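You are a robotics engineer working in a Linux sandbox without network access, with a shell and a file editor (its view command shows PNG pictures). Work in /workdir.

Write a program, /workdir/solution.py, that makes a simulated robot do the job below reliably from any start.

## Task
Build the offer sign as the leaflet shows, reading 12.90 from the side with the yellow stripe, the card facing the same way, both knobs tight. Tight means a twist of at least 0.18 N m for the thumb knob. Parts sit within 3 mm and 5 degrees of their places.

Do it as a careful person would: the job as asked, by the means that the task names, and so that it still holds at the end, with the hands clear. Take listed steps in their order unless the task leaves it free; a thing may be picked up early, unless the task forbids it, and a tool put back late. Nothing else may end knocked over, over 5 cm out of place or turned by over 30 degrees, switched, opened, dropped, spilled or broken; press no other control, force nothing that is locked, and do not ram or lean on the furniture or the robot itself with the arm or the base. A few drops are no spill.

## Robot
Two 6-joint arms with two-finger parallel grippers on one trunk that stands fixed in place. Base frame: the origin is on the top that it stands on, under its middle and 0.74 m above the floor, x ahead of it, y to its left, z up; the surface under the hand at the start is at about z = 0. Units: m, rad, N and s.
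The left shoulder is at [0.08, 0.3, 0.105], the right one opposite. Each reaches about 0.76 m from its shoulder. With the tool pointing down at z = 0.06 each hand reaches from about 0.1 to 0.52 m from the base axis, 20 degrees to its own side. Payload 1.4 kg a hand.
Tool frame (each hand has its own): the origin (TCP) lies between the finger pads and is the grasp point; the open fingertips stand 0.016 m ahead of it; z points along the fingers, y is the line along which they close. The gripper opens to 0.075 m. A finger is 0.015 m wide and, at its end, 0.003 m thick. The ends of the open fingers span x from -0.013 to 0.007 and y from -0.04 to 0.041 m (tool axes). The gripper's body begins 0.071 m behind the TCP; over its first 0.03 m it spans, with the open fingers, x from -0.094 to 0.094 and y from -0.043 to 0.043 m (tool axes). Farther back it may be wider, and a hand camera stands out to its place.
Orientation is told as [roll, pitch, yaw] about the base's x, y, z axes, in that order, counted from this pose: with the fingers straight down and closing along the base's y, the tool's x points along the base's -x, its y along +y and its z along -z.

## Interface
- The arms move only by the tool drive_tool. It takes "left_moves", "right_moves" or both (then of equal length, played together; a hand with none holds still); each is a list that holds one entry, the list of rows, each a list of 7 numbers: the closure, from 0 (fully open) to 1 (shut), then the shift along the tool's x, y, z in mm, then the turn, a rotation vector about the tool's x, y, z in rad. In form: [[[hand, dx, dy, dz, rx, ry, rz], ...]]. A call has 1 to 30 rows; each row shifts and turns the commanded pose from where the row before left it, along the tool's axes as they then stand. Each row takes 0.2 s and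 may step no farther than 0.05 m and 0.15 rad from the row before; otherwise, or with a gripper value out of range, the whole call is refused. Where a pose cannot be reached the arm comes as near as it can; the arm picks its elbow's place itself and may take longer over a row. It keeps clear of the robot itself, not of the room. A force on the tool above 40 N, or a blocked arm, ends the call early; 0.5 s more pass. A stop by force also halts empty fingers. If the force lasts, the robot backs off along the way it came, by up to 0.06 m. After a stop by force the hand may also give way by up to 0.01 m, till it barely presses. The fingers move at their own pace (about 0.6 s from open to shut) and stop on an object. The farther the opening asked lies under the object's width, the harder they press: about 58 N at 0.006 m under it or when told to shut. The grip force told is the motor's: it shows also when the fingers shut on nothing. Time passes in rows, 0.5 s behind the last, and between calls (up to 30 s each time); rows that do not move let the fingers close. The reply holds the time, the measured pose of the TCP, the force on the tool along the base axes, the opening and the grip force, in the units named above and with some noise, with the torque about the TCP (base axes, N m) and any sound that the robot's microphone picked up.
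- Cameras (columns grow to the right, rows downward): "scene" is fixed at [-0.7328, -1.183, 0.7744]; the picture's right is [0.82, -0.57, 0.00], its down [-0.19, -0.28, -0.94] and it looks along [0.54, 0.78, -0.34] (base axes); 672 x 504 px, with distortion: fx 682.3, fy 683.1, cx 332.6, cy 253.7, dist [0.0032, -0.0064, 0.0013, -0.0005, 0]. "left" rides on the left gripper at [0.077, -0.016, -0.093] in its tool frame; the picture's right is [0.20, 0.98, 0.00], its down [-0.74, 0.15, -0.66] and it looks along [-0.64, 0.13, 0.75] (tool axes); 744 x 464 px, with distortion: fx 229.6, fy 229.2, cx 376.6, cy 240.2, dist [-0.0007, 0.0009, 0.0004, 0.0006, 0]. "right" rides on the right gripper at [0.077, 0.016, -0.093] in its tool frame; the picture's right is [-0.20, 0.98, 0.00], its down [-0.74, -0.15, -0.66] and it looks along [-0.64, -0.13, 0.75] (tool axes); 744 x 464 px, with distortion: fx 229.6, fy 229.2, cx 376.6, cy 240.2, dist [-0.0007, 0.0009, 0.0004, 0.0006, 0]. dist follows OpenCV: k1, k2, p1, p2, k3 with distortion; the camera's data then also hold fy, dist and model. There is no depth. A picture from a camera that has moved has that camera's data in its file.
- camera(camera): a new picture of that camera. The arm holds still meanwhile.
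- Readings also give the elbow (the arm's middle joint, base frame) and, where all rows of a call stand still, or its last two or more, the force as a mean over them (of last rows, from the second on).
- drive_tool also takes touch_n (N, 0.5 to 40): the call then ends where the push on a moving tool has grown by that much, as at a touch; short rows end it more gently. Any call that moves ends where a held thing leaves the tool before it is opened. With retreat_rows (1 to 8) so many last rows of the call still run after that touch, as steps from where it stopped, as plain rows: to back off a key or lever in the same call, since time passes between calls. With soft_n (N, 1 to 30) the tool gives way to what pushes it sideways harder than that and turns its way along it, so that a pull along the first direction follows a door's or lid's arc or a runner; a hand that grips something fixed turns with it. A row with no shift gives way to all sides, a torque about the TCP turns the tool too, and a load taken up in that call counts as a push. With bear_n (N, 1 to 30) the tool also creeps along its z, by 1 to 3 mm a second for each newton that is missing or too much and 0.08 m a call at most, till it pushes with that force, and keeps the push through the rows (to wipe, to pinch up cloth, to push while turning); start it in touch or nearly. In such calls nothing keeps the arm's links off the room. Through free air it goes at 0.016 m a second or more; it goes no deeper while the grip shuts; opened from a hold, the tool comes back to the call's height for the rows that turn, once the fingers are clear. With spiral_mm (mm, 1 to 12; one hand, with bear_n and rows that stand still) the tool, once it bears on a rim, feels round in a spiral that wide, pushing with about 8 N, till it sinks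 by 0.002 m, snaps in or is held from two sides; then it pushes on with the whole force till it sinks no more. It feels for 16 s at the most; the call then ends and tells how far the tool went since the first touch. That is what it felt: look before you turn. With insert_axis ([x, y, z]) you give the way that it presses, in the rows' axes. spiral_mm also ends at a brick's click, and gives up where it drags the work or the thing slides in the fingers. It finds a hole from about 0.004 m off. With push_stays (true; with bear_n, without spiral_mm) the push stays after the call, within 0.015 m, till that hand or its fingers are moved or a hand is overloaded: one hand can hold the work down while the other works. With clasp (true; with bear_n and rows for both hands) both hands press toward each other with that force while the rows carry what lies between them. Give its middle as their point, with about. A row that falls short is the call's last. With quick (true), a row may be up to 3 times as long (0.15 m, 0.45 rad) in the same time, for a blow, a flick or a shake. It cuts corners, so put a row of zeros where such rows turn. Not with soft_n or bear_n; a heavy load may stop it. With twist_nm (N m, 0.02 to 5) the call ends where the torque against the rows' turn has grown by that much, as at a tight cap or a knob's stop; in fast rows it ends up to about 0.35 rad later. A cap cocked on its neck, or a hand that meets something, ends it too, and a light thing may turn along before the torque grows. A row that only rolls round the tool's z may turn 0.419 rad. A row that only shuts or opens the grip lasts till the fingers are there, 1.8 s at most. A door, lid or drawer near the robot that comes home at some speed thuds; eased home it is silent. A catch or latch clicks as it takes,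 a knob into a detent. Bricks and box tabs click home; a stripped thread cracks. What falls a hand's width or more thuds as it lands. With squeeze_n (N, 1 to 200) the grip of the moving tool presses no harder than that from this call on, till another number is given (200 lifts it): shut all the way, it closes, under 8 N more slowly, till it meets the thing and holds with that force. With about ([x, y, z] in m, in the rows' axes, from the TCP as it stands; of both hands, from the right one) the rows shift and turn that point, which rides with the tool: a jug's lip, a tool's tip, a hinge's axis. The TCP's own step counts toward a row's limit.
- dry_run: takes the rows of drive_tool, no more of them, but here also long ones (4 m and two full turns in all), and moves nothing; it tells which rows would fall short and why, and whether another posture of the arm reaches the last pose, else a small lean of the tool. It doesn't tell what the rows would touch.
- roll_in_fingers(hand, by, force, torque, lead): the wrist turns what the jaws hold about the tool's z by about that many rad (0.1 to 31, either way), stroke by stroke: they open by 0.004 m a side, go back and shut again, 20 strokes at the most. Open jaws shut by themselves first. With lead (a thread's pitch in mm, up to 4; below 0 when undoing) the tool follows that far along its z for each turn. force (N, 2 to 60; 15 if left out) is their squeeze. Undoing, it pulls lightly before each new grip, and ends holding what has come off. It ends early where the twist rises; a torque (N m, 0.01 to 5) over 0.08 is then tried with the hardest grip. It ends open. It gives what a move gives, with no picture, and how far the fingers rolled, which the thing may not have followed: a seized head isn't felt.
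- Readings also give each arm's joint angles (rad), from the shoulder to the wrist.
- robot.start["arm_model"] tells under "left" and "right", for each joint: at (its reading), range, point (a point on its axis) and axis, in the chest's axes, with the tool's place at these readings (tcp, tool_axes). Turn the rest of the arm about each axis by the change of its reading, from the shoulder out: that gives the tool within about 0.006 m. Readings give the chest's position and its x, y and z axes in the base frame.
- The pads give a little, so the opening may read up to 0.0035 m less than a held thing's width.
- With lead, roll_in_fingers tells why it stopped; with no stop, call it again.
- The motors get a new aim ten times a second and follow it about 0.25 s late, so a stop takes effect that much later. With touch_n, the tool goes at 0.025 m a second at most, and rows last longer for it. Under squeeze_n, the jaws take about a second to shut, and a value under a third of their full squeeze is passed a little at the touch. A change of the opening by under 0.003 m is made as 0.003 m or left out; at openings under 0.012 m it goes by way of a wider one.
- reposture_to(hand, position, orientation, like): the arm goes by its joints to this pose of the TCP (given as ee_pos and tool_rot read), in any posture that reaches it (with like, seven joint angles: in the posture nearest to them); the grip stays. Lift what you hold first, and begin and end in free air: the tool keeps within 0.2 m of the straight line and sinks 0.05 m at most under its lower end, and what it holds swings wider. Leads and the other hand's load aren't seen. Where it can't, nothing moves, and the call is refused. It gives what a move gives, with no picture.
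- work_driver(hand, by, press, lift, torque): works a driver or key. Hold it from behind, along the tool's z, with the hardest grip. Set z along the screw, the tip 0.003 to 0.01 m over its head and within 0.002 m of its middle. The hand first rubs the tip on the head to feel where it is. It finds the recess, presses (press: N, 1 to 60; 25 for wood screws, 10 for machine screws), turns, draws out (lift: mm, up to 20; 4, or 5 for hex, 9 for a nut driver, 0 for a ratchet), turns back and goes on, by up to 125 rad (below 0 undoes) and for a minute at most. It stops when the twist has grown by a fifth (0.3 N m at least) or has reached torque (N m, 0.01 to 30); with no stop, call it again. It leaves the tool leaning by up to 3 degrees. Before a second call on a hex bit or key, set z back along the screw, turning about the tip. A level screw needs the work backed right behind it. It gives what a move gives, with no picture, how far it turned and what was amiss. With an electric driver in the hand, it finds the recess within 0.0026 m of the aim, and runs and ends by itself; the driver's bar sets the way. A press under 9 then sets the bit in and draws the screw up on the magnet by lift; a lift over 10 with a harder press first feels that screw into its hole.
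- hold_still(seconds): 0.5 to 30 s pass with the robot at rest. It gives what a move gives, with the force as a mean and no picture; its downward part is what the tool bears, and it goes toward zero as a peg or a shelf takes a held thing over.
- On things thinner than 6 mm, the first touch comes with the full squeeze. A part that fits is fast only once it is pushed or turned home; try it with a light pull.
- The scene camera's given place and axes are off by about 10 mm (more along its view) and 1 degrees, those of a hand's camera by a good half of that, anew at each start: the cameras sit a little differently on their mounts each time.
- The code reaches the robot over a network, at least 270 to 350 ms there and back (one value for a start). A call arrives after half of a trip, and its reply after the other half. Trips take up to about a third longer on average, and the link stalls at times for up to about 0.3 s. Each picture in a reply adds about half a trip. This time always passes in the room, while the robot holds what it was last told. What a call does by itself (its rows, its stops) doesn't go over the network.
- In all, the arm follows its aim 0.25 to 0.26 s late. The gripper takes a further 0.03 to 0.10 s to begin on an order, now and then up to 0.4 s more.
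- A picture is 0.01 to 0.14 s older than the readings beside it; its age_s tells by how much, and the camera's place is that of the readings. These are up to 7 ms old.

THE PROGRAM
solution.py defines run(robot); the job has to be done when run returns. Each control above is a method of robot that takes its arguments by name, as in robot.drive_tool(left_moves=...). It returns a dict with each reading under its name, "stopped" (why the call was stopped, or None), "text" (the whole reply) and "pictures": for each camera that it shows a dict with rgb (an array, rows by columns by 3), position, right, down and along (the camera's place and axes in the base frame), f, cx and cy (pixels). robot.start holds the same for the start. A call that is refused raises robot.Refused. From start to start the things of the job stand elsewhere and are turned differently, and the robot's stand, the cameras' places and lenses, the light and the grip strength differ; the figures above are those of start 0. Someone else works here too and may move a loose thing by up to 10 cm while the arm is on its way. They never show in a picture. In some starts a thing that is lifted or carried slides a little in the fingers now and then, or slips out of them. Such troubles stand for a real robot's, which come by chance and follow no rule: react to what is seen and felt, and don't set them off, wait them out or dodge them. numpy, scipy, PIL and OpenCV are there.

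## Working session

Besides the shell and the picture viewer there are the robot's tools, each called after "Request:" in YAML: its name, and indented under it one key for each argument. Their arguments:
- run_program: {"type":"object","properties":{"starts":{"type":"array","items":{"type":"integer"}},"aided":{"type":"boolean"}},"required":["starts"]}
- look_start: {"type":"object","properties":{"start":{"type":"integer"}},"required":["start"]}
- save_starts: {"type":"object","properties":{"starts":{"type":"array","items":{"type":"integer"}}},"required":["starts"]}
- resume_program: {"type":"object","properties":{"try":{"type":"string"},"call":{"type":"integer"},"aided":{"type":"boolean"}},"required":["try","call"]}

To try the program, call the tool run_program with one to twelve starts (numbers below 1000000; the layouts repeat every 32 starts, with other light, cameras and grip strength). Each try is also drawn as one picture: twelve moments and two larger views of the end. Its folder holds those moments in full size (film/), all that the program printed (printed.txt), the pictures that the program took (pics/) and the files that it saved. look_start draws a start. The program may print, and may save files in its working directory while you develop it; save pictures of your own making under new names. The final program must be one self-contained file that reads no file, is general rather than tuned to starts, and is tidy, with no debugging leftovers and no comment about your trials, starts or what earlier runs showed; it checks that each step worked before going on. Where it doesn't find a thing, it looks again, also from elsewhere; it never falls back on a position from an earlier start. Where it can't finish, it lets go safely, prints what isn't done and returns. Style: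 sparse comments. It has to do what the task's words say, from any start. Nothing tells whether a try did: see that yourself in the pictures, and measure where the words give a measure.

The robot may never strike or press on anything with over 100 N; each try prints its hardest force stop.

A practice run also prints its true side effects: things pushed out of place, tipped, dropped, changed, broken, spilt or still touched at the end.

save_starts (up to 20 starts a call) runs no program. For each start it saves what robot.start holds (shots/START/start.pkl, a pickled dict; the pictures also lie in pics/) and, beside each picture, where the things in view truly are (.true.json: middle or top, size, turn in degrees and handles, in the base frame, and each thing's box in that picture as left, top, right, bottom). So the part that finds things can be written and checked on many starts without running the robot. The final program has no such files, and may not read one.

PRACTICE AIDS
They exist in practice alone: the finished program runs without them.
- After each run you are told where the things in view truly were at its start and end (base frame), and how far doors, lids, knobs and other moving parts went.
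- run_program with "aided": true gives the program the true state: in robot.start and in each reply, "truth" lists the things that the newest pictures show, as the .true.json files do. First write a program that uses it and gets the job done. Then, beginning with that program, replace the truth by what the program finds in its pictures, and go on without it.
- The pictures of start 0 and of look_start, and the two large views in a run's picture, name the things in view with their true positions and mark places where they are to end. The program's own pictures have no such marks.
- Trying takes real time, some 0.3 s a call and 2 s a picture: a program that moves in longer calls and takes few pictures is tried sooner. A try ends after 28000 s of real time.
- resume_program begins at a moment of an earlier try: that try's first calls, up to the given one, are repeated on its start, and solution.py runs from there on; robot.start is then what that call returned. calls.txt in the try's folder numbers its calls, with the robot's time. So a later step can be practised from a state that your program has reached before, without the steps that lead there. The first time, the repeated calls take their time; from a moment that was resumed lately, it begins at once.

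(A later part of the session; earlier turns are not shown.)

```bash
cd /workdir && cat src/j1_survey.py src/j2_read.py
```

```text
# ---------------------------------------------------------------- looking the table over

# Postures of the left arm, high and close to its shoulder, for use before anything is known.
FIRST_LOOKS = np.array([[0.35, -0.55, 1.5, 1.43, 0.2, -1.8], [-0.1, -0.5, 1.5, 1.43, 0.5, -1.85],
                        [-0.6, -0.3, 1.25, 1.44, -0.12, 1.6], [0, -0.4, 1.45, 1.43, -0.5, 1.6],
                        [0.45, -0.55, 1.5, 1.43, -0.5, 1.6], [1.2, -0.5, 1.63, 1.3, -0.59, 1.58]])
BENCH = block((-0.62, 0.53), (-0.27, 0.47), (-1, 1))
IN_HOLDER = {CARD: [(0, 0.024, 0.031)], POST: [(-0.03, -0.02, 0.079), (0.03, -0.02, 0.079)]}


class Surveyor(Planner):
    """Moves the cameras about to find the parts and to calibrate the arms on them."""

    def __init__(self, robot):
        super().__init__()
        self.drive, self.pictures = Driver(robot, self.arms), []
        self.holder, self.leaflet = self.add("holder", HOLDER), self.add("leaflet", LEAFLET)
        self.card, self.posts = self.add("card", CARD), [self.add("post", POST) for _ in range(2)]
        self.rails = [self.add("tile rail", TILE_RAIL), self.add("card rail", CARD_RAIL), self.add("top rail", TOP_RAIL)]
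        self.tiles = [self.add("tile", TILES["2"]) for _ in TILES]
        self.knobs = [self.add("knob", KNOB) for _ in range(2)]
        self.stowed = [*self.posts, self.card]

    def go(self, arm, q):
        self.drive.travel(arm, self.route(arm, q))

    def visit(self, arm, q):
        """Go to a viewpoint; one that can't be got to is not offered again."""
        try:
            self.go(arm, q)
        except Astray:
            raise
        except Trouble:
            self.pools[arm] = self.pools[arm][norm(self.pools[arm] - q) > 0.4]
            return False
        return True

    def park(self, arm):
        if abs(arm.q - mirrored(arm, PARK)).max() > 0.06:
            self.go(arm, mirrored(arm, PARK))
        if arm.closure and not arm.held:
            self.drive.grip(arm, FULL_GAP)

    def snap(self, arm):
        self.pictures = self.pictures[-35:] + [self.drive.picture(arm)]
        return self.pictures[-1]

    def look(self, arm, things=None):
        return self.take_in(self.snap(arm), things)

    def on_bench(self, points):
        T, half = BENCH
        return (abs(apply(inv(self.base.T @ T), points.reshape(-1, 3))) < half).all(1).reshape(points.shape[:-1])

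    def vacant(self, points):
        return self.on_bench(points) & (gaps_to_boxes(points, 0, self.boxes()) > 0.004)

    def first_looks(self):
        for arm in self.arms:
            self.drive.rise(arm)
            self.park(arm)
        for arm in self.arms:
            for q in mirrored(arm, FIRST_LOOKS):
                self.go(arm, q)
                self.snap(arm)
            blurred = copy.copy(self.pictures[-1])
            blurred.rgb = np.median([picture.rgb for picture in self.pictures[-len(FIRST_LOOKS):]], 0)
            self.learn_lens(blurred)
            self.windows[arm] = self.pictures[-1]
            self.park(arm)

    def place_base(self):
        T, score, picture = max(((*self.find_base(picture), picture) for picture in self.pictures),
                                key=lambda hit: hit[1])
        if score < 0.55:
            raise Trouble("the base is not to be seen")
        self.put(self.base, frame(pos(T) * [1, 1, 0] + 0.018 * EZ, rot(2, yaw_of(T))), [0.03, 0.03, 0, 0, 0, 0.1])
        calibration = Calibration(self, self.base)
        for each in sorted(self.pictures, key=lambda each: each is not picture):
            calibration.add(each)
        return calibration

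    def calibrate(self, arm, calibration):
        """Look at the base from several sides."""
        points = apply(self.base.T, grid([-0.13, -0.06, 0, 0.06, 0.13], [-0.048, 0.048], [0]))
        used, found = [], 0

        def merit(shown, rays, q):
            middle = rays.mean(1)
            fresh = np.prod([ramp(norm(q - other), 0.3, 1.8) for other in used], 0)
            return shown.mean(1) ** 2 * ramp(norm(middle), 0.8, 0.25) * ramp(unit(middle)[:, 2], 0.2, 0.6) * fresh

        while found < 3 and len(used) < 6:
            used.append(self.viewpoint(arm, points, merit, [self.base])[0])
            found += self.visit(arm, used[-1]) and calibration.add(self.snap(arm))
        self.park(arm)

    def cover(self, centre, radius, times, use):
        """Take and use pictures till every spot of the bench within radius has shown well, so many times."""
        steps = np.arange(-radius, radius, min(radius / 4, 0.055))
        points = np.c_[centre[:2] + grid(steps, steps), np.full(len(steps) ** 2, 0.015)]
        points = points[self.vacant(points) & (norm(points[:, :2] - centre[:2]) < radius)
                        & (np.minimum(*(norm(points - arm.home) for arm in self.arms)) < 0.8)]

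        def quality(shown, rays):
            return shown * ramp(norm(rays), 0.7, 0.35) * ramp(unit(rays)[..., 2], 0.25, 0.55)

        def covered(picture):
            return quality(in_sight(picture, points, self.boxes()), pos(picture.pose()) - points)

        def merit(shown, rays, q):
            fresh = np.prod([ramp(norm(q - old.q), 0.1, 0.8) for old in self.pictures if old.arm is arm], 0)
            return 3 * fresh * np.clip(wanted, 0, quality(shown, rays)).mean(1)

        wanted = np.full(len(points), times) - sum(map(covered, self.pictures))
        for arm in sorted(self.arms, key=lambda arm: norm(arm.home - centre)):
            for _ in range(9):
                q, worth = self.viewpoint(arm, points, merit)
                if worth < 0.1:
                    break
                if self.visit(arm, q):
                    use(self.snap(arm))
                    wanted = wanted - covered(self.pictures[-1])
            self.park(arm)

    def assign(self, things, shapes, pictures, centre, radius, turns=UPRIGHT):
        """Give the things that are not placed yet the best of the hits for these shapes."""
        missing, hits = [thing for thing in things if thing.T is None], []

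        def fits_in(shape, T):
            return self.vacant(apply(T, grid(np.linspace(-0.4, 0.4, 9), [0], [0]) * shape.size)).all()

        for shape in shapes if missing else ():
            missing[0].shape = shape
            for T, score in self.hunt(shape, pictures, self.vacant, centre, radius, turns, len(missing) + 5):
                if score > 0.4 and fits_in(shape, T):
                    T = self.sharpen(shape, T, pictures)
                    hits.append((score * self.support(missing[0], T, pictures) * (0.95 + 0.05 * T[2, 2]), T, shape))
        for score, T, shape in sorted(hits, key=lambda hit: -hit[0]):
            if score > 0.38 and missing and fits_in(shape, T):
                note("hit %s %s" % (things[0].name, np.round(pos(T), 3)), score, None)
                missing[0].shape = shape
                self.settle_on(missing.pop(0), T, pictures)

    def best_hit(self, thing, groups, pictures):
        """The score and pose of the best match among groups of rough poses."""
        views, hits = [self.open_view(picture) for picture in pictures], []
        for poses in groups:
            T, score = self.polish(thing.shape, poses, pictures, views)
            T = self.sharpen(thing.shape, T, pictures)
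            hits.append((score * self.support(thing, T, pictures), T, poses))
        note(thing.name, [hit[0] for hit in hits], None)
        return max(hits, key=lambda hit: hit[0])

    def place_leaflet(self, pictures):
        spots = grid(np.arange(-0.3, 0.5, 0.025), np.arange(0.2, 0.42, 0.025), [-0.018])
        poses = self.base.T @ frame(spots) @ LEAFLET.resting(LEAFLET_LEAN)
        score, T, _ = self.best_hit(self.leaflet, np.array_split(poses, 6), pictures)
        if score > 0.15:
            self.settle_on(self.leaflet, T, pictures, [0.004, 0.004, 0.002, 0.005, 0.005, 0.02])

    def green_seen(self, T, pictures):
        """How much of the green picture on its front a card at T shows."""
        spots, total = apply(T, CARD.badge[1][:, :3]) - 0.001 * T[:3, 1], 0
        for picture in pictures:
            camera = picture.pose()
            facing = ramp(unit(pos(camera) - pos(T)) @ -T[:3, 1], 0.1, 0.4)
            green = picture.tint(GREEN, picture.pixels(apply(inv(camera), spots)))
            total += facing * (in_sight(picture, spots, self.boxes([self.card])) * (green - 0.2)).mean()
        return total

    def fill_holder(self, pictures):
        """Place what still stands in the holder; the card tells which way round that is."""
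        turns = frame(R=rot(2, np.array([0, np.pi])))
        groups = [way @ frame(IN_HOLDER[CARD][0]) @ turns for way in self.holder.T @ turns]
        poses = self.best_hit(self.card, groups, pictures)[2]
        self.holder.T = poses[0] @ inv(frame(IN_HOLDER[CARD][0]))
        note("green", [self.green_seen(T, pictures) for T in poses], None)
        self.settle_on(self.card, max(poses, key=lambda T: self.green_seen(T, pictures)), pictures, STANDING)
        for post, place in zip(self.posts, IN_HOLDER[POST]):
            if post in self.stowed:
                self.settle_on(post, self.holder.T @ frame(place), pictures, STANDING)

    def find_all(self, pictures):
        centre = pos(self.base.T @ BENCH[0])
        if self.leaflet.T is None:
            self.place_leaflet(pictures)
        self.assign([self.holder], [HOLDER], pictures, centre, 0.65)
        if self.holder.T is not None and self.card.T is None:
            self.fill_holder(pictures)
        for rail in self.rails:
            self.assign([rail], [rail.shape], pictures, centre, 0.65)
        self.assign(self.tiles, [TILES[mark] for mark in ".19"], pictures, centre, 0.65)
        self.assign(self.knobs, [KNOB], pictures, centre, 0.65)

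    def survey(self):
        self.first_looks()
        calibration = self.place_base()
        self.pictures = []
        for arm in self.arms:
            self.calibrate(arm, calibration)
        self.cover(pos(self.base.T @ BENCH[0]), 0.7, 3, calibration.add)
        self.pin(self.base)
        self.find_all(self.pictures)
        for times in (4, 6):
            if len(self.known()) < len(self.things):
                self.cover(pos(self.base.T @ BENCH[0]), 0.7, times, self.take_in)
                self.find_all(self.pictures)
        self.unseen = UNSEEN[1:] if self.leaflet.T is None else []

    def turn_over(self, thing):
        """Give a thing that has tumbled the half turn that shows most of its edges."""
        def evidence(T):
            self.put(thing, T, FOUND)
            total = 0
            for picture in self.nearest_views(T, self.pictures, 4):
                count = len(Outline(picture, thing.shape, T, self.boxes([thing])).points)
                total += count * ((self.track(picture, thing, need=np.inf) or 0.45) - 0.45 + 0.02 * T[2, 2])
            return total

        self.settle_on(thing, max(thing.T @ frame(R=HALF_TURNS), key=evidence), self.pictures)

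    def find_again(self, things, guesses=()):
        """Look for things that are no longer where they were: at the poses guessed for the first, nearby, everywhere."""
        first, centre = things[0], pos(things[0].pose())
        stowed = self.stowed if first is self.holder else []
        for arm in sorted(self.arms, key=lambda arm: norm(pos(arm.tool()) - centre), reverse=True):
            self.park(arm)
        for thing in [*things, *stowed]:
            thing.T = None
        heights = [0.05] + [pos(T)[2] + first.shape.size[2] / 2 for T in guesses] + [0.165] * len(stowed)
        self.unseen = self.unseen + [(inv(self.base.T) @ frame(centre * [1, 1, 0]), np.r_[0.2, 0.2, max(heights) - 0.01])]
        self.pictures = []
        try:
            for radius, times in ((0.17, 2.5), (0.17, 5), (0.35, 3), (0.8, 3)):
                self.cover(centre, radius, times, self.take_in)
                share, T = max(((self.support(first, T, self.pictures, STANDING), T) for T in guesses if first.T is None),
                               key=lambda hit: hit[0], default=(0, None))
                note("guess", share, None)
                for thing in things[int(share > 0.7):]:
                    self.assign([thing], [thing.shape], self.pictures, centre, radius, rests_of(thing.shape))
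                if first.T is None and share > 0.55:
                    self.settle_on(first, T, self.pictures, STANDING)
                if all(thing.T is not None for thing in things):
                    break
            if stowed and first.T is not None:
                self.fill_holder(self.pictures)
        finally:
            self.unseen.pop()
# ---------------------------------------------------------------- reading the tiles

def oval(x, z, half_width, half_height):
    return rot(2, np.arange(17) * np.pi / 8)[:, :2, 0] * (half_width, half_height) + (x, z)


# The pen strokes of the figures, in mm from the middle of a tile's face.
STROKES = {"1": [[(-6, 8), (0.5, 12), (0.5, -11)], [(-7, -11), (8, -11)]],
           "2": [[(-6.5, 6.5), (-5, 10), (0, 11.5), (4.5, 10), (6.2, 6), (4.5, 2), (-4, -5.5), (-6.8, -11), (7.5, -11)]],
           "3": [[(-6.5, 7), (-4.5, 10.5), (0, 11.5), (4.5, 10), (6, 6), (4, 2), (-1.5, 0.5), (4, -1), (6.7, -5.5),
                  (5, -10), (0, -11.7), (-5, -10.2), (-7, -6.5)]],
           "9": [oval(-0.3, 4.3, 6.3, 7), [(6.5, 4), (6.5, -3), (4.5, -9.5), (0, -11.7), (-4, -10.5), (-6, -7.5)]],
           "0": [oval(0, 0, 6.5, 11.6)], ".": [oval(0, -11, 1, 1)]}
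STROKES["6"] = [-np.array(stroke) for stroke in STROKES["9"]]
MARKS, PRICE = "".join(STROKES), "12.90"


@cache
def figure(mark):
    """The ink on a face, a pixel to the mm."""
    ink = np.zeros((47 * 8, 33 * 8), np.uint8)
    lines = [np.int32((np.array(stroke) * [1, -1] + [16.5, 23.5]) * 8) for stroke in STROKES[mark]]
    cv2.polylines(ink, lines, False, 255, 32)
    return cv2.resize(ink, (33, 47), interpolation=cv2.INTER_AREA).astype(np.float32) / 255


def misfits(picture, T, reach, boxes):
    """How much worse than a blank each mark fits the front of a tile at T, over reach mm to either side."""
    face = apply(T, grid(range(18, -19, -1), [-7], range(-reach, reach + 1))[:, ::-1] * MM)
    ray = apply(inv(T), pos(picture.pose())) + 0.007 * EY
    u = picture.pixels(apply(inv(picture.pose()), face)).reshape(37, -1, 2)
    steps = np.array([u[18, 1] - u[18, 0], u[19, 0] - u[18, 0]])
    area = abs(np.linalg.det(steps))
    if ray[1] > -0.2 * norm(ray) or area < 0.14 or in_sight(picture, face[::7], boxes).mean() < 0.93:
        return np.zeros(len(MARKS))
    r, g, _ = cv2.split(picture.sample(u))
    ink = (r - g) / np.median(r)
    ink = (ink - ink.mean()).ravel()
    blur = np.exp(-0.5 * (norm(grid(range(-8, 9), range(-8, 9))[:, ::-1] @ steps) / 0.85) ** 2).reshape(17, 17)
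    costs = []
    for mark in MARKS:
        model = cv2.filter2D(figure(mark), -1, blur / blur.sum())[:, 13 - reach:20 + reach]
        models = np.lib.stride_tricks.sliding_window_view(model, u.shape[:2]).reshape(-1, ink.size)
        models = models - models.mean(1, keepdims=True)
        depth = np.clip(models @ ink / (norm(models) ** 2 + 1e-6), 0.25, 0.8)
        costs.append(((ink - depth[:, None] * models) ** 2).mean(1).min())
    return 10 * min(area, 0.6) * np.log((np.array(costs) + 2e-4) / ((ink ** 2).mean() + 2e-4))


class Reader(Surveyor):
    """Tells the tiles apart, and their fronts from their backs."""

    def facings(self, tile, upright=True):
        """The poses that look the same as a tile's own but for the print."""
        turns = rot(2, np.arange(0, 4, 1 if tile.shape is TILES["."] else 2) * QUARTER)
        return tile.T @ frame(R=turns if upright else np.concatenate([turns, turns @ rot(1, np.pi)]))

    def doubts(self, tile, poses):
        reach, boxes = (5 if tile.shape is TILES["."] else 12), self.boxes([tile])
        return np.array([sum(misfits(picture, T, reach, boxes) for picture in self.pictures) for T in poses])

    def look_at_fronts(self, poses, used):
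        """Take a picture of as many of these tiles' fronts as can be; False if none can be shown."""
        points, fronts = apply(poses, -0.007 * EY), -poses[:, :3, 1]

        def merit(shown, rays, q):
            area = (unit(rays) * fronts).sum(-1) * (0.23 / np.maximum(norm(rays), 0.15)) ** 2
            fresh = np.prod([ramp(norm(q - other), 0.1, 0.6) for other in used], 0)
            return fresh * (shown * ramp(area, 0.12, 0.6)).sum(1)

        (q, worth), arm = max(((self.viewpoint(arm, points + 0.003 * fronts, merit), arm) for arm in self.arms),
                              key=lambda option: option[0][1])
        if worth > 0.1:
            used.append(q)
            self.park(self.other(arm))
            if self.visit(arm, q):
                self.look(arm)
        return worth > 0.1

    def read_tiles(self):
        """Give each tile its mark and turn it the right way round, with closer looks where needed."""
        tiles, used = [tile for tile in self.tiles if tile.T is not None], []
        while True:
            poses = [self.facings(tile) for tile in tiles]
            doubts = [self.doubts(tile, ways) + 4 * ((tile.shape is TILES["."]) != (np.array([*MARKS]) == "."))
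                      for tile, ways in zip(tiles, poses)]
            costs = np.array([doubt.min(0) for doubt in doubts])
            pairs, sure, unread = list(zip(*linear_sum_assignment(costs))), {}, []
            for i, k in pairs:
                rival = costs + 1e3 * np.outer(np.arange(len(tiles)) == i, np.arange(len(MARKS)) == k)
                lead = rival[linear_sum_assignment(rival)].sum() - costs[linear_sum_assignment(costs)].sum()
                sure[MARKS[k]] = min(lead, np.diff(np.sort(doubts[i][:, k]))[0])
                if min(sure[MARKS[k]], -costs[i, k]) < 3:
                    unread += list(poses[i][doubts[i].min(1) < 2.5])
            done = all(min(sure[MARKS[k]], -costs[i, k]) >= 3 for i, k in pairs if MARKS[k] in PRICE)
            note("read " + " ".join("%s:%.1f" % x for x in sure.items()), len(unread), None)
            if done or not unread or len(used) >= 10 or not self.look_at_fronts(np.array(unread), used):
                break
        if min(sure.get(mark, 0) for mark in PRICE) < 1.5:
            raise Failure("the tiles can't all be read")
        for i, k in pairs:
            tiles[i].name, tiles[i].shape = "tile " + MARKS[k], TILES[MARKS[k]]
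            self.settle_on(tiles[i], poses[i][doubts[i][:, k].argmin()], self.pictures)

    def read_again(self, tile):
        """Turn a tile that has been moved the right way round; False if its print can't be seen."""
        used, k = [], MARKS.index(tile.name[-1])
        while True:
            poses = self.facings(tile, upright=False)
            doubts = self.doubts(tile, poses)[:, k] - 1.5 * poses[:, 2, 2]
            sure = doubts.min() < -3 and np.diff(np.sort(doubts))[0] > 2
            if sure or len(used) >= 4 or not self.look_at_fronts(poses[doubts <= max(doubts.min(), 2.5)], used):
                tile.T = poses[doubts.argmin()]
                return sure
```

```bash
cd /workdir && cat dev/plans.py dev/lay.py dev/w5.py dev/off.py; ls runs dev
```

```text
from lay import *
def desc(p):
    if p is None: return 'NONE'
    t=p.seat.poses()[-1]@p.grasp;z=t[:3,2];tilt=np.degrees(np.arccos(-z[2]))*np.sign(t[2,0]+1e-9)
    tip=apply(p.grasp,TIP)*1000
    return '%s%.1f w%d t%d (%d,%d)'%(p.arm.name[0],p.cost,p.width*1000,tilt,tip[0],tip[2])+(' d%d'%(1000*p.seat.path[-1][2]) if p.seat.path[-1][2] else '')
def fake_rake(j,thing):
    st=j.best_stroke(thing)
    if not st: return 'NONE'
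    c,a,ps,pu=st;d=pos(ps[3])-pos(ps[1])
    for e in (thing,*pu): e.T=shifted(e.T,.9*d)
    return 'RAKE %s c%.1f p%d len%d push%d'%(a.name[0],c,np.degrees(np.arccos(-ps[0,2,2])),1000*norm(d),len(pu))
for s,th in layouts().items():
    if len(sys.argv)>1 and s not in sys.argv[1:]: continue
    j=job_for(th,Builder);out=[];t0=time.time();b=j.base
    for t in (*j.rails,*j.knobs):
        for _ in range(4):
            if t.T is None or j.in_reach_later(t): break
            r=fake_rake(j,t);print('  early',t.name,r)
            if r=='NONE': break
    steps=[(j.posts[0],post_seats(b,-.1)),(j.posts[1],post_seats(b,.1)),(j.rails[0],rail_seats(b,TILE_RAIL,[0,.01,.02,.035,.06]))]
    steps+=[(j.tile[m],tile_seats(j.rails[0],m)) for m in '.2910']
    steps+=[(j.rails[1],rail_seats(b,CARD_RAIL,[0,.015])),(j.card,card_seats(j.rails[1])),(j.rails[2],rail_seats(b,TOP_RAIL,[0]))]
    steps+=[(k,knob_seats(b,x)) for k,x in zip(j.knobs,(-.1,.1))]
    for thing,S in steps:
        o=[]
        for _ in range(4):
            p=j.plan(thing,S);o.append(desc(p))
            if p is None:
                o[-1]=fake_rake(j,thing)
                if o[-1]=='NONE': break
                continue
            if p.seat.final: break
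            thing.T=p.seat.poses()[-1]
        out.append(' > '.join(o));thing.T=S[0].bearer.T@S[0].local;j.built.add(thing)
    print(s,'%.0fs'%(time.time()-t0),' | '.join(n+':'+o for n,o in zip('P P TR . 2 9 1 0 CR C TOP K K'.split(),out)),flush=True)
# offline layouts from the truth
from off import *
import re,json,os
SH={'base':BASE,'holder':HOLDER,'card':CARD,'post':POST,'knob':KNOB,'tile rail':TILE_RAIL,'card rail':CARD_RAIL,'top rail':TOP_RAIL}
MARK=dict(one='1',two='2',nine='9',zero='0',three='3',six='6',point='.')
class Fake:
    Refused=Exception
    start=pickle.load(open('/workdir/shots/1/start.pkl','rb'))
    def hold_still(self,**k): return self.start
    def camera(self,**k): return self.start
def layouts():
    return json.load(open('/workdir/data/layouts.json'))
def job_for(truth,cls):
    j=cls(Fake());j.unseen=[];j.tile={};used=set()
    for a in j.arms: a.q=a.goal=a.aim=mirrored(a,PARK)
    for t in truth:
        n=tname(t['name']);c=[x for x in j.things if x.name==n and x not in used]
        if not c: continue
        x=c[0];used.add(x);T=tpose(t)
        if n=='leaflet': T=T@frame((0,-0.0295,0),LEAFLET_LEAN)
        if n=='tile': m=MARK[t['name'].split()[1]];x.shape=TILES[m];j.tile[m]=x
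        j.put(x,T)
    return j
from w4 import *
ims=[]
for s,k in(('4',2),('6',3)):
    j=job_for(L[s],Builder);thing=(j.rails+j.knobs)[k];low=j.rails+j.knobs;b=j.base
    for stage in('init','postL','posts','all'):
        if stage=='postL': p=min(j.posts,key=lambda t:pos(t.T)@b.T[:3,0]);p.T=b.T@place(POST,.1)
        if stage=='posts': [x for x in j.posts if x is not p][0].T=b.T@place(POST,-.1)
        if stage=='all':
            for t in (*j.rails[:2],j.card): t.T=b.T@place(t.shape)
            for m in PRICE: j.tile[m].T=b.T@place(TILES[m],TILE_PLACES[m])
        for arm in j.arms:
          for off in ([0,-.4,.4] if k==2 else [0]):
            spot=apply(thing.T,off*thing.shape.size*EX)*[1,1,0];d=unit((spot-arm.home)*[1,1,0]);tip=spot+0.028*d+.005*EZ
            G=grid(np.arange(-.9,.91,.1),np.arange(.5,1.2,.05),np.arange(-2.4,2.41,.2))
            R=rot(2,np.arctan2(d[1],d[0])+G[:,0])@rot(1,-G[:,1])@rot(2,G[:,2])@DOWN
            P=frame(tip-R@TIP,R);q=arm.solve(P);q2=arm.solve(shifted(P,-.06*d));ok=within_limits(q,.02)&within_limits(q2,.02)
            room=np.full(len(G),-1.);room[ok]=np.minimum(*(j.clearance(arm,x[ok],0,j.obstacles(low),working=True,alone=True) for x in (q,q2)))
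            i=room.argmax();print(s,stage,arm.name,off,ok.sum(),(room>.008).sum(),'best %.3f'%room[i],G[i].round(2))
import sys;sys.path.insert(0,'/workdir/tools');sys.path.insert(0,'/workdir/dev')
import build;build.load(['/workdir/dev/common.py'])
from sol import *
import sol,pickle,time,glob
from mont import mont
def draw(p,items,k=1,boxes=[],flip=True):
    im=cv2.resize(np.ascontiguousarray(p.rgb[...,::-1].astype(np.uint8)),None,fx=k,fy=k,interpolation=cv2.INTER_CUBIC)
    for shape,T in items:
        o=Outline(p,shape,T,boxes)
        if not len(o.points): continue
        u,n,J=o.project(T);d,w=o.nearest_edges(u,n,2)
        for ui,di,wi in zip(u,d,w):
            x,y=np.round((ui+.5)*k-.5).astype(int);c=(255,0,0) if wi==0 else (0,255,0) if abs(di)<.8 else (255,0,255)
            if k>1: cv2.circle(im,(int(x),int(y)),1,c,-1)
            else: im[y:y+2,x:x+2]=c
    return im[::-1,::-1].copy() if flip else im
def cmap(p):
    pal=np.array([(255,0,0),(255,255,255),(0,0,255),(0,255,255),(0,255,0),(0,100,200),(0,0,0)],np.float32)
    return (np.clip(np.moveaxis(p.colours,0,-1).astype(np.float32).clip(0,40)/40@pal,0,255)*(.3+.7*p.free[...,None])).astype(np.uint8)[::-1,::-1].copy()
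def crop(p,point,size=60,k=5,items=[],gamma=1):
    u=p.pixels(apply(inv(p.pose()),point));im=draw(p,items,k,flip=False)
    im=cv2.getRectSubPix(im,(size*k,size*k),tuple(((u+.5)*k).tolist()))[::-1,::-1].copy()
    return (255*(im/255.)**gamma).astype(np.uint8)
def latest(s,name='survey.pkl'): return sorted(glob.glob(f'/workdir/runs/*_start{s}/{name}'))[-1]
def lines(p,items,k,point,size):
    """zoomed crop with thin model edges"""
    u0=p.pixels(apply(inv(p.pose()),point));M=np.array([[k,0,size*k/2-k*u0[0]],[0,k,size*k/2-k*u0[1]]])
    im=cv2.warpAffine(np.ascontiguousarray(p.rgb[...,::-1]),M,(size*k,size*k),flags=cv2.INTER_CUBIC)
    for shape,T in items:
        o=Outline(p,shape,T,[])
        if len(o.points):
            for u in o.project(T)[0]: cv2.circle(im,tuple(np.round((M@np.r_[u,1])*4).astype(int).tolist()),5,(0,255,0) if shape is not BASE else (255,0,255),-1,cv2.LINE_AA,2)
    return im[::-1,::-1].copy()
def sheet(ims,n,name='a'):
    ims=list(ims)
    while len(ims)%n: ims.append(ims[0]*0)
    cv2.imwrite(f'/workdir/view/{name}.png',np.vstack([np.hstack(ims[k:k+n]) for k in range(0,len(ims),n)]))
SH={'base':BASE,'holder':HOLDER,'card':CARD,'post':POST,'knob':KNOB,'tile rail':TILE_RAIL,'card rail':CARD_RAIL,'top rail':TOP_RAIL,'leaflet':LEAFLET}
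def true_items(job):
    G=job.base.T@inv(tpose([t for t in job.truth if t['name']=='sign base'][0]));out=[]
    for t in job.truth:
        n=tname(t['name']);T=G@tpose(t)
        if n=='tile': out.append((TILES[MARK[t['name'].split()[1]]],T))
        elif n=='leaflet': out.append((LEAFLET,T@frame((0,-0.0295,0),LEAFLET_LEAN)))
        elif n in SH: out.append((SH[n],T))
    return out
sol.Dev=sol.Reader
import json
def load_pic(job,d,n,gap=0.075):
    arm=job.arms[n.endswith('right')];s=json.load(open(f'/workdir/runs/{d}/pics/{n}.json'));s['rgb']=cv2.imread(f'/workdir/runs/{d}/pics/{n}.png')[...,::-1].copy()
    arm.q=joint_angles(shifted(camera_told(s)@job.drive.tool_from_camera[arm],-arm.home));arm.gap=gap;arm.way=np.zeros(6)
    return Picture(arm,job.arms,s)
dev:
bases.py
camfit.py
common.py
lay.py
lg.sh
off.py
plans.py
plans2.py
r_all.py
r_card.py
r_hand.py
r_knob.py
r_knob2.py
r_post.py
r_rail.py
r_settle.py
r_survey.py
r_tiles.py
rec.py
reg.py
reg2.py
reg3.py
reg4.py
survey.py
v1.py
v10.py
v11.py
v12.py
v13.py
v14.py
v15.py
v16.py
v17.py
v18.py
v19.py
v2.py
v20.py
v21.py
v22.py
v3.py
v4.py
v5.py
v6.py
v7.py
v8.py
v9.py
w1.py
w2.py
w3.py
w4.py
w5.py

runs:
002_start1
004_start1
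005_start1
006_start1
006_start33
007_start0
007_start30
007_start6
008_start1
008_start2
008_start3
008_start30
008_start4
008_start5
008_start6
008_start7
008_start8
008_start9
009_start1
010_start1
011_start1
012_start0
012_start1
012_start30
012_start6
013_start1
014_start1
015_start1
016_start1
017_start1
018_start1
019_start1
020_start1
021_start1
022_start1
023_start10
023_start11
023_start12
023_start13
023_start14
023_start15
023_start16
023_start17
023_start18
023_start19
023_start20
023_start30
024_start1
024_start12
```

```bash
cd /workdir && export OMP_NUM_THREADS=1 && cat dev/w4.py | head -30 && cat > dev/w6.py <<'E'
from lay import *
L=layouts()
for s,k in(('4',2),('6',3),('6',4)):
    j=job_for(L[s],Builder);thing=(j.rails+j.knobs)[k];b=j.base
    print(s,thing.name,pos(thing.T),j.in_reach_later(thing))
    low=[e for e in j.loose_things() if e in (thing,*j.rails,*j.knobs)]
    fixed, boxes, shut = j.obstacles(low), j.obstacles([thing]), np.vstack([FINGER, FINGER * [1, -1, 1, 1]])
    pitch, roll = grid(np.arange(0.45, 1.12, 0.06), [-1.6, -1.3, 0, 1.3, 1.6]).T
    for arm in j.arms:
      for offset,swing,length in grid([0,-.4] if k==2 else [0],np.arange(-.6,.61,.15),[.05]):
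            spot = apply(thing.T, offset * thing.shape.size * EX) * [1, 1, 0.9]
            heading = rot(2, np.arctan2(*(spot - arm.home)[1::-1]) + swing)
            pull, turns = -length * heading[:, 0], heading @ rot(1, -pitch) @ rot(2, roll) @ DOWN
            swept = apply(shifted(thing.T, np.outer(np.linspace(0.2, 1, 9), pull)), thing.shape.rim)
            starts = frame(spot + np.arange(0.012, 0.06, 0.004)[:, None, None] * heading[:, 0] - turns @ TIP, turns)
            behind = gaps_to_boxes(apply(starts, shut[:, :3]), shut[:, 3], thing.boxes()).min(-1) > 0.003
            stages = np.array([0.022 * EZ, 0 * EZ, pull / 2, pull, pull + 0.03 * EZ])[:, None]
            poses = shifted(starts[behind.argmax(0), np.arange(len(turns))], stages)
            q = arm.solve(poses);ok=behind.any(0)&within_limits(q,.02).all(0)
            if not ok.any(): continue
            rooms=np.array([j.clearance(arm,st[ok],0,ar,working=True,alone=True) for st,ar in zip(q,[boxes]*2+[fixed]*3)])
            i=rooms.min(0).argmax()
            print(' ',arm.name,offset,round(swing,2),'ok',ok.sum(),'swept %.3f'%gaps_to_boxes(swept,0,fixed).min(),rooms[:,i],pitch[ok][i],roll[ok][i],behind.argmax(0)[ok][i])
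E
python dev/w6.py
```

```text
from lay import *
L=layouts()
def topview(j,extra=[],name='a'):
    im=np.full((900,1300,3),235,np.uint8);B=inv(j.base.T)
    px=lambda p:np.int32(np.round(apply(B,p)[...,:2]*[1000,-1000]+[700,550]))
    for T,h in j.obstacles():
        c=cv2.convexHull(px(apply(T,grid([-1,1],[-1,1],[-1,1])*h)));z=T[2,3]+abs(axes(T))[2]@h
        cv2.polylines(im,[c],True,(0,0,255) if z>.1 else (255,0,0) if z>.03 else (0,120,0),1)
    for a,q in extra:
        c,r=a.balls(q,0)
        for ci,ri in zip(c,r): cv2.circle(im,tuple(px(ci).tolist()),int(ri*1000),(90,90,90),1)
    return im
if __name__=='__main__':
  ims=[]
  for s,k in(('4',2),('6',3)):
    j=job_for(L[s],Builder);thing=(j.rails+j.knobs)[k];low=j.rails+j.knobs
    st=[x for a in j.arms for x in j.rake_strokes(a,thing,low)];print(s,len(st));ex=[]
    if st:
        c,a,ps,pu=min(st,key=lambda x:x[0]);print(c,a.name,ps[0,2,2],pos(ps[3])-pos(ps[1]),len(pu));ex=[(a,a.solve(ps[1]))]
    ims.append(topview(j,ex)[:,100:1200])
  cv2.imwrite('view/a.png',cv2.resize(np.hstack(ims),None,fx=.7,fy=.7,interpolation=cv2.INTER_AREA))
4 top rail [0.591 0.759 0.006] False
6 knob [ 0.677 -0.011  0.01 ] False
  right 0.0 -0.45 ok 2 swept 0.035 [0.0079 0.0005 0.0034 0.0145 0.0281] 0.87 -1.6 8
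  right 0.0 -0.3 ok 2 swept 0.035 [-0.0053 -0.0121 -0.0133 -0.0026  0.011 ] 0.87 -1.6 8
  right 0.0 -0.15 ok 2 swept 0.035 [-0.0158 -0.0208 -0.0293 -0.0204 -0.0068] 0.87 -1.6 8
  right 0.0 0.15 ok 2 swept 0.035 [0.0019 0.0019 0.0068 0.0117 0.0117] 0.87 1.6 8
  right 0.0 0.3 ok 2 swept 0.035 [-0.0087 -0.0087 -0.0075 -0.0063 -0.0063] 0.87 1.6 8
  right 0.0 0.45 ok 2 swept 0.035 [-0.0173 -0.0173 -0.0198 -0.0224 -0.0224] 0.87 1.6 8
6 knob [0.45 0.24 0.01] True
  left 0.0 -0.6 ok 39 swept 0.035 [0.035 0.035 0.035 0.035 0.035] 0.45 -1.3 4
  left 0.0 -0.45 ok 48 swept 0.035 [0.035 0.035 0.035 0.035 0.035] 0.45 -1.3 4
  left 0.0 -0.3 ok 48 swept 0.029 [0.035 0.035 0.035 0.035 0.035] 0.45 -1.3 4
  left 0.0 -0.15 ok 48 swept 0.022 [0.035 0.035 0.035 0.035 0.035] 0.45 -1.3 4
  left 0.0 0.0 ok 48 swept 0.016 [0.035 0.035 0.035 0.035 0.035] 0.45 -1.3 4
  left 0.0 0.15 ok 48 swept 0.010 [0.035 0.035 0.035 0.035 0.035] 0.45 1.3 4
  left 0.0 0.3 ok 48 swept 0.005 [0.035 0.035 0.035 0.035 0.035] 0.45 1.3 4
  left 0.0 0.45 ok 48 swept 0.001 [0.035  0.035  0.035  0.0342 0.035 ] 0.45 -1.3 4
  left 0.0 0.6 ok 39 swept -0.002 [0.035  0.035  0.035  0.0341 0.035 ] 0.45 1.3 4
  right 0.0 -0.6 ok 2 swept 0.000 [ 0.035   0.0244  0.0071 -0.      0.0295] 0.87 -1.3 8
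  right 0.0 -0.45 ok 7 swept -0.002 [0.035  0.0241 0.0167 0.0102 0.0333] 0.87 -1.3 8
  right 0.0 -0.3 ok 8 swept -0.004 [0.0262 0.0206 0.0198 0.0233 0.035 ] 0.87 -1.3 8
  right 0.0 -0.15 ok 10 swept -0.004 [0.0167 0.0106 0.0042 0.0078 0.0179] 0.87 -1.3 8
  right 0.0 0.0 ok 13 swept 0.002 [0.035  0.0196 0.0063 0.0074 0.0092] 0.87 1.3 8
  right 0.0 0.15 ok 9 swept 0.005 [0.0317 0.01   0.0042 0.0049 0.0052] 0.9299999999999999 1.3 10
  right 0.0 0.3 ok 9 swept 0.013 [0.0331 0.0128 0.0122 0.0114 0.0114] 0.87 1.3 8
  right 0.0 0.45 ok 7 swept 0.020 [0.0332 0.0127 0.0146 0.0072 0.0187] 0.87 1.3 8
  right 0.0 0.6 ok 2 swept 0.027 [ 0.0297  0.0137  0.0036 -0.0114  0.0056] 0.87 1.3 8
```

```bash
cd /workdir && export OMP_NUM_THREADS=1 && python dev/w4.py
```

```text
4 0
6 0
```

View /workdir/view/a.png

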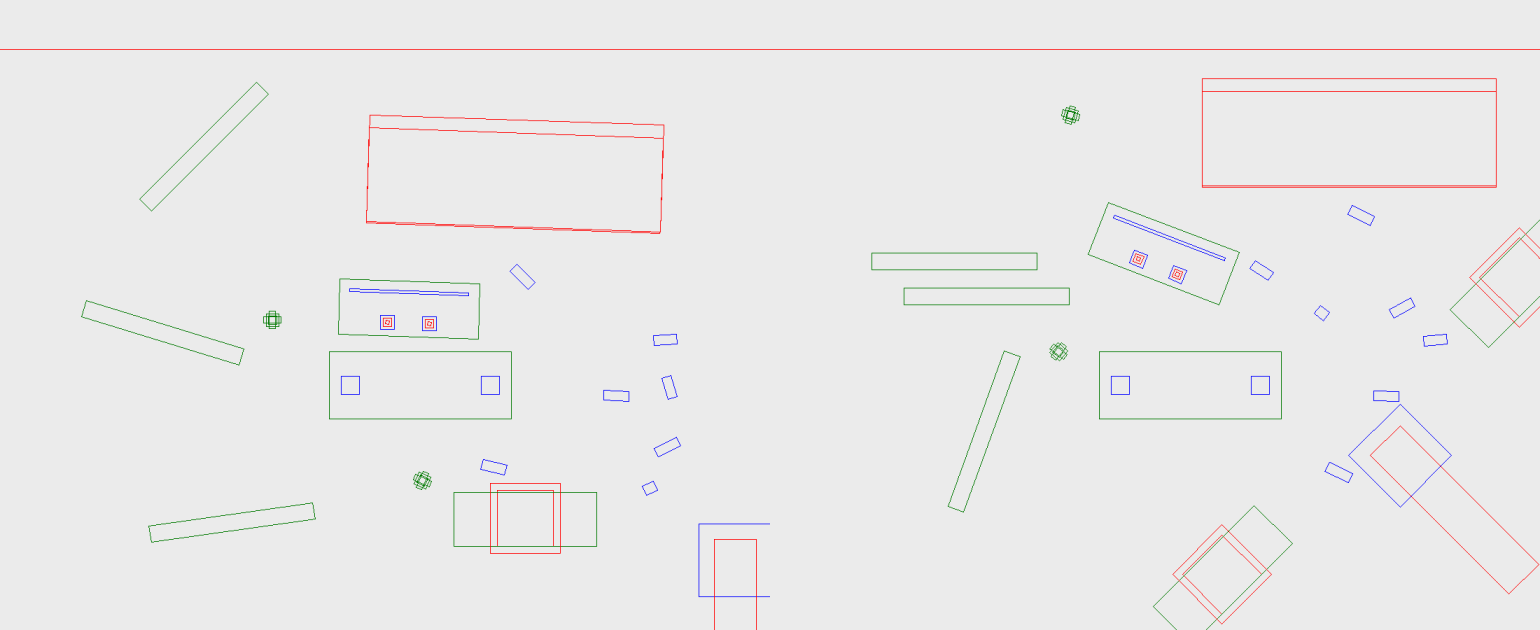

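```bash
cd /workdir && export OMP_NUM_THREADS=1 && cat > dev/w6.py <<'E'
from lay import *
L=layouts()
for s,k in(('4',2),):
    j=job_for(L[s],Builder);thing=(j.rails+j.knobs)[k];b=j.base
    shut = np.vstack([FINGER, FINGER * [1, -1, 1, 1]])
    pitch, roll = grid(np.arange(0.45, 1.3, 0.06), [ 1.6]).T
    arm=j.arms[0]
    for offset,swing,length in grid([0,-.2],[0],[.05]):
            spot = apply(thing.T, offset * thing.shape.size * EX) * [1, 1, 0.9]
            print(norm((spot-arm.home)[:2]))
            heading = rot(2, np.arctan2(*(spot - arm.home)[1::-1]) + swing)
            pull, turns = -length * heading[:, 0], heading @ rot(1, -pitch) @ rot(2, roll) @ DOWN
            starts = frame(spot + np.arange(0.012, 0.06, 0.004)[:, None, None] * heading[:, 0] - turns @ TIP, turns)
            behind = gaps_to_boxes(apply(starts, shut[:, :3]), shut[:, 3], thing.boxes()).min(-1) > 0.003
            print(behind.any(0),behind.argmax(0))
            stages = np.array([0.022 * EZ, 0 * EZ, pull / 2, pull, pull + 0.03 * EZ])[:, None]
            poses = shifted(starts[behind.argmax(0), np.arange(len(turns))], stages)
            q = arm.solve(poses);print(within_limits(q,.02)*1);print(q[1])
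E
python dev/w6.py
```

```text
0.7018846059004286
[ True  True  True  True  True  True  True  True  True  True False False False False False] [3 4 4 4 4 5 5 6 6 9 0 0 0 0 0]
[[0 0 0 0 0 0 0 0 0 0 1 1 1 1 1]
 [0 0 0 0 0 0 0 0 0 0 1 1 1 1 1]
 [0 0 0 0 0 0 1 1 1 1 1 1 1 1 1]
 [0 0 0 0 1 1 1 1 1 1 1 1 1 1 1]
 [0 0 0 0 0 1 1 1 1 1 1 1 1 1 1]]
[[    nan     nan     nan     nan     nan     nan]
 [    nan     nan     nan     nan     nan     nan]
 [    nan     nan     nan     nan     nan     nan]
 [    nan     nan     nan     nan     nan     nan]
 [    nan     nan     nan     nan     nan     nan]
 [    nan     nan     nan     nan     nan     nan]
 [    nan     nan     nan     nan     nan     nan]
 [    nan     nan     nan     nan     nan     nan]
 [ 0.787   1.4406  0.2861  0.4727 -0.0539  1.5482]
 [    nan     nan     nan     nan     nan     nan]
 [ 0.7921  1.1131  1.0523 -0.0852 -0.0641  1.5525]
 [ 0.793   1.1063  1.1248 -0.2108 -0.0676  1.556 ]
 [ 0.7938  1.1088  1.1819 -0.3304 -0.0709  1.5598]
 [ 0.7945  1.1193  1.2256 -0.4447 -0.0739  1.5639]
 [ 0.7952  1.1371  1.2569 -0.5539 -0.0766  1.5682]]
0.7000455532532375
[ True  True  True  True  True  True  True  True  True  True False False False False False] [3 4 4 4 4 5 6 6 6 9 0 0 0 0 0]
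[[0 0 0 0 0 0 0 0 0 0 1 1 1 1 1]
 [0 0 0 0 0 0 0 0 0 0 1 1 1 1 1]
 [0 0 0 0 0 0 1 1 1 1 1 1 1 1 1]
 [0 0 0 0 1 1 1 1 1 1 1 1 1 1 1]
 [0 0 0 0 1 1 1 1 1 1 1 1 1 1 1]]
[[    nan     nan     nan     nan     nan     nan]
 [    nan     nan     nan     nan     nan     nan]
 [    nan     nan     nan     nan     nan     nan]
 [    nan     nan     nan     nan     nan     nan]
 [    nan     nan     nan     nan     nan     nan]
 [    nan     nan     nan     nan     nan     nan]
 [    nan     nan     nan     nan     nan     nan]
 [    nan     nan     nan     nan     nan     nan]
 [ 0.8545  1.3798  0.4087  0.4104 -0.0538  1.5476]
 [    nan     nan     nan     nan     nan     nan]
 [ 0.8596  1.1037  1.07   -0.0939 -0.0641  1.5518]
 [ 0.8605  1.0976  1.1411 -0.219  -0.0676  1.5553]
 [ 0.8614  1.1006  1.1973 -0.3382 -0.071   1.5591]
 [ 0.8622  1.1116  1.2404 -0.4523 -0.074   1.5632]
 [ 0.8629  1.1298  1.2713 -0.5615 -0.0767  1.5675]]
```

```bash
cd /workdir && export OMP_NUM_THREADS=1 && cp src/q_rake.py /tmp/q_rake_behind.py && cat > src/q_rake.py <<'E'
# ---------------------------------------------------------------- drawing far things nearer

class Raker(Turner):
    """Draws a thing that lies too far away to be grasped over the table, with the shut fingers on top of it."""

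    def rake_strokes(self, arm, thing, low):
        """Possible strokes: cost, arm, the tool's poses, and the things that get pushed along."""
        fixed, boxes = self.obstacles(low), self.obstacles([thing])
        swing, pitch, roll = grid(np.arange(-0.6, 0.61, 0.15), np.arange(0.4, 1, 0.08), [-1.6, 0, 1.6]).T
        offsets = [0, -0.2, 0.2, -0.35, 0.35] if thing in self.rails else [0]
        for offset, veer, length in grid(offsets, [0, -0.3, 0.3, -0.6, 0.6], [0.05, 0.11]):
            spot = apply(thing.T, offset * thing.shape.size * EX) * [1, 1, 2]
            bearing = np.arctan2(*(spot - arm.home)[1::-1])
            pull = -length * rot(2, bearing + veer)[:, 0]
            swept = apply(shifted(thing.T, np.outer(np.linspace(0.2, 1, 9), pull)), thing.shape.rim)
            turns = rot(2, bearing + swing) @ rot(1, -pitch) @ rot(2, roll) @ DOWN
            stages = np.array([0.025 * EZ, 0 * EZ, pull / 2, pull, pull + 0.03 * EZ])[:, None]
            poses = frame(spot - 0.005 * unit(pull) + 0.002 * EZ + stages - turns @ TIP, turns)
            q = arm.solve(poses)
            room = 1.0 * (within_limits(q).all(0) & (gaps_to_boxes(swept, 0, fixed).min() > 0.015))
            for stage, around in zip(q, [boxes] * 2 + [fixed] * 3):
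                left = room > 0.008
                room[left] = np.minimum(room[left], self.clearance(arm, stage[left], 0, around, working=True, alone=True))
            pushed = [each for each in low if each is not thing and gaps_to_boxes(swept, 0, each.boxes()).min() < 0.01]
            costs = (pitch + abs(swing) / 2 + 2 * ramp(room, 0.025, 0.008) + ramp(q[1, :, 2] - ELBOW_BEND, 0.7, 0.2)
                     + abs(offset) + abs(veer) + len(pushed) - 15 * length)
            for k in np.flatnonzero(room > 0.008):
                yield costs[k], arm, poses[:, k], pushed

    def best_stroke(self, thing):
        low = [each for each in self.loose_things() if each in (thing, *self.rails, *self.knobs)]
        strokes = [stroke for arm in self.arms if thing.T[2, 3] < 0.016 for stroke in self.rake_strokes(arm, thing, low)]
        return min(strokes, key=lambda stroke: stroke[0], default=None)

    def rake(self, thing, stroke):
        """Gives the things that have been moved."""
        cost, arm, poses, pushed = stroke
        note("rake " + arm.name, [cost, poses[0, 2, 2], norm(pos(poses[3]) - pos(poses[1])), len(pushed)], thing)
        pull, poses, drive = pos(poses[3]) - pos(poses[1]), inv(thing.T) @ poses, self.drive
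        self.park(self.other(arm))
        drive.grip(arm, 0, LIGHT_GRIP)
        self.go(arm, self.stand_off(arm, thing.T @ poses[0], 0.05))
        self.check_table(arm, thing)
        self.go(arm, arm.solve(thing.T @ poses[0]))
        self.check_table(arm, thing)
        poses = thing.T @ poses
        drive.line(arm, poses[1], push=0)
        note("landed", r1(apply(inv(thing.T) @ arm.tool(), TIP)), thing)
        for T in poses[[1, 3]]:
            drive.line(arm, T, 0.003, drive.lead(arm, arm.solve(T), -4 * EZ, TIP))
            note("dragged", r1(apply(inv(thing.T) @ arm.tool(), TIP)), thing)
        drive.line(arm, shifted(arm.tool(), 0.03 * EZ), push=0)
        for each in (thing, *pushed):
            self.put(each, shifted(each.T, pull))
        return [thing, *pushed]
E
timeout 570 python dev/plans.py 2 4 6 7
```

```text
  early top rail RAKE l c-1.2 p22 len110 push0
2 12s P:l0.2 w12 t-37 (0,-2) | P:l0.2 w12 t-14 (0,14) | TR:l2.6 w24 t-37 (-88,0) d35 | .:l0.3 w17 t0 (0,-12) | 2:l1.7 w35 t0 (0,-2) > l0.8 w14 t14 (-13,13) | 9:l1.4 w14 t-14 (4,-2) > l0.7 w14 t-7 (4,6) | 1:l1.0 w14 t-37 (-10,13) | 0:l1.8 w14 t-30 (-4,-2) > l0.9 w14 t7 (13,6) | CR:l1.0 w24 t-37 (-99,-2) | C:l0.4 w4 t-29 (-68,4) | TOP:l1.6 w24 t-29 (-110,-1) | K:l0.1 w28 t-22 (0,-3) | K:l0.3 w28 t-29 (0,-1)
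  early top rail RAKE l c-0.6 p55 len110 push0
  early top rail RAKE l c-0.8 p27 len110 push0
  early top rail RAKE l c2.0 p22 len50 push2
4 11s P:l0.2 w12 t-37 (0,-2) | P:l0.2 w12 t-14 (0,14) | TR:l2.1 w24 t-37 (-76,0) d35 | .:l0.1 w17 t-14 (0,-2) | 2:l3.6 w14 t14 (4,7) > l1.7 w14 t-14 (-4,13) | 9:l0.6 w14 t-7 (4,13) | 1:l1.0 w14 t-37 (-10,13) | 0:l0.9 w14 t0 (13,6) | CR:l1.3 w24 t-29 (0,-2) d15 | C:l0.1 w4 t-37 (0,4) | TOP:l1.1 w24 t-22 (87,-1) | K:l0.3 w28 t-22 (0,-4) | K:l0.2 w28 t-29 (0,-1)
  early knob RAKE l c0.2 p45 len110 push0
6 15s P:l0.4 w12 t-37 (0,-2) | P:l0.4 w12 t-37 (0,-2) | TR:l1.7 w24 t30 (98,0) d10 | .:l1.3 w14 t0 (-4,12) | 2:l1.9 w14 t-14 (-4,13) | 9:r1.4 w36 t-22 (0,-2) > l0.6 w14 t-7 (4,6) | 1:l1.2 w14 t-37 (-10,13) | 0:l1.7 w37 t-45 (0,-2) > l0.8 w14 t0 (13,6) | CR:l1.7 w24 t-37 (-88,-2) | C:r0.6 w4 t-29 (51,4) | TOP:l6.6 w24 t-45 (0,1) > l1.5 w24 t30 (110,0) | K:l0.6 w28 t-37 (0,-1) | K:l0.3 w28 t-22 (0,-3)
  early top rail RAKE l c-0.9 p22 len109 push0
7 12s P:l0.2 w12 t-37 (0,-2) | P:l0.2 w12 t-14 (0,14) | TR:l2.1 w24 t-37 (77,0) d35 | .:l0.4 w14 t-22 (-4,7) > l0.1 w17 t-14 (0,-2) | 2:l3.4 w14 t-22 (-4,-2) > l1.7 w14 t-14 (-4,13) | 9:l1.5 w14 t7 (13,6) | 1:l1.1 w14 t-37 (-10,13) | 0:l1.6 w37 t0 (0,-2) > l0.8 w14 t0 (13,6) | CR:l1.3 w24 t-30 (0,-3) d15 | C:l0.1 w4 t-37 (0,4) | TOP:l1.1 w24 t-22 (-88,0) | K:l0.4 w28 t-22 (0,-3) | K:l0.3 w28 t-30 (0,-2)
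```

```bash
cd /workdir && export OMP_NUM_THREADS=1 && cat tools/ed.py && python - <<'E'
import sys;sys.path.insert(0,'tools')
from ed import *
s=open('src/r_job.py').read()
a=s.index('    def gather(self):');b=s.index('    def fit_rail(')
s=s[:a]+'''    def gather(self):
        """Bring nearer beforehand what the growing sign would put out of reach."""
        for thing in (*self.rails, *self.knobs):
            seats = knob_seats(self.base, SPAN * MM) if thing in self.knobs else rail_seats(self.base, thing.shape, [0])
            with suppress(OutOfReach):
                self.install(thing, seats, only_nearer=True)

'''+s[b:]
s=s.replace('''    def install(self, thing, seats):
''','''    def install(self, thing, seats, only_nearer=False):
''').replace('''                if self.sits(thing, seats):
                    if thing.shape is KNOB''','''                if only_nearer and self.in_reach_later(thing):
                    return
                if self.sits(thing, seats):
                    if thing.shape is KNOB''').replace("by_table=thing in self.unread","by_table=only_nearer or thing in self.unread").replace('raise Failure(f"the {thing.name} is out of reach")','raise OutOfReach(f"the {thing.name} is out of reach")')
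open('src/r_job.py','w').write(s)
s=open('src/a_geom.py').read()
s=s.replace('''class Trouble(Failure):''','''class OutOfReach(Failure):
    """A thing can neither be grasped nor drawn nearer."""


class Trouble(Failure):''')
open('src/a_geom.py','w').write(s)
s=open('dev/plans.py').read()
s=s.replace('''            r=fake_rake(j,t);print('  early',t.name,r)
''','''            p=j.plan(t,knob_seats(b,.1) if t in j.knobs else rail_seats(b,t.shape,[0]),by_table=True)
            if p: t.T=p.seat.poses()[-1]
            r=desc(p) if p else fake_rake(j,t);print('  early',t.name,r)
''')
open('dev/plans.py','w').write(s)
E
timeout 570 python dev/plans.py 2 4 6 7 | cut -c1-150
```

```text
def _p(p): return p if '/' in p else __import__('glob').glob('/workdir/src/'+p+'*.py')[0]
def sub(p,a,b,new):
    p=_p(p);s=open(p).read();assert s.count(a)==1,(p,a,s.count(a));i=s.index(a);j=s.index(b,i+1) if b else len(s);open(p,'w').write(s[:i]+new+s[j:])
def rep(p,a,b,n=1):
    p=_p(p);s=open(p).read();assert s.count(a)==n,(p,a,s.count(a));open(p,'w').write(s.replace(a,b))
  early top rail l6.8 w24 t30 (-33,0)
2 11s P:l0.2 w12 t-37 (0,-2) | P:l0.2 w12 t-14 (0,14) | TR:l2.6 w24 t-37 (-88,0) d35 | .:l0.3 w17 t0 (0,-12) | 2:l1.7 w35 t0 (0,-2) > l0.8 w14 t14 (-1
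  early top rail RAKE l c-0.6 p55 len110 push0
  early top rail RAKE l c-0.8 p27 len110 push0
  early top rail RAKE l c2.0 p22 len50 push2
4 12s P:l0.2 w12 t-37 (0,-2) | P:l0.2 w12 t-14 (0,14) | TR:l2.1 w24 t-37 (-76,0) d35 | .:l0.1 w17 t-14 (0,-2) | 2:l3.6 w14 t14 (4,7) > l1.7 w14 t-14 (
  early knob RAKE l c0.2 p45 len110 push0
6 16s P:l0.4 w12 t-37 (0,-2) | P:l0.4 w12 t-37 (0,-2) | TR:l1.7 w24 t30 (98,0) d10 | .:l1.3 w14 t0 (-4,12) | 2:l1.9 w14 t-14 (-4,13) | 9:r1.5 w36 t-22
  early top rail RAKE l c-0.9 p22 len109 push0
7 13s P:l0.2 w12 t-37 (0,-2) | P:l0.2 w12 t-14 (0,14) | TR:l2.1 w24 t-37 (77,0) d35 | .:l0.4 w14 t-22 (-4,7) > l0.1 w17 t-14 (0,-2) | 2:l3.4 w14 t-22 
```

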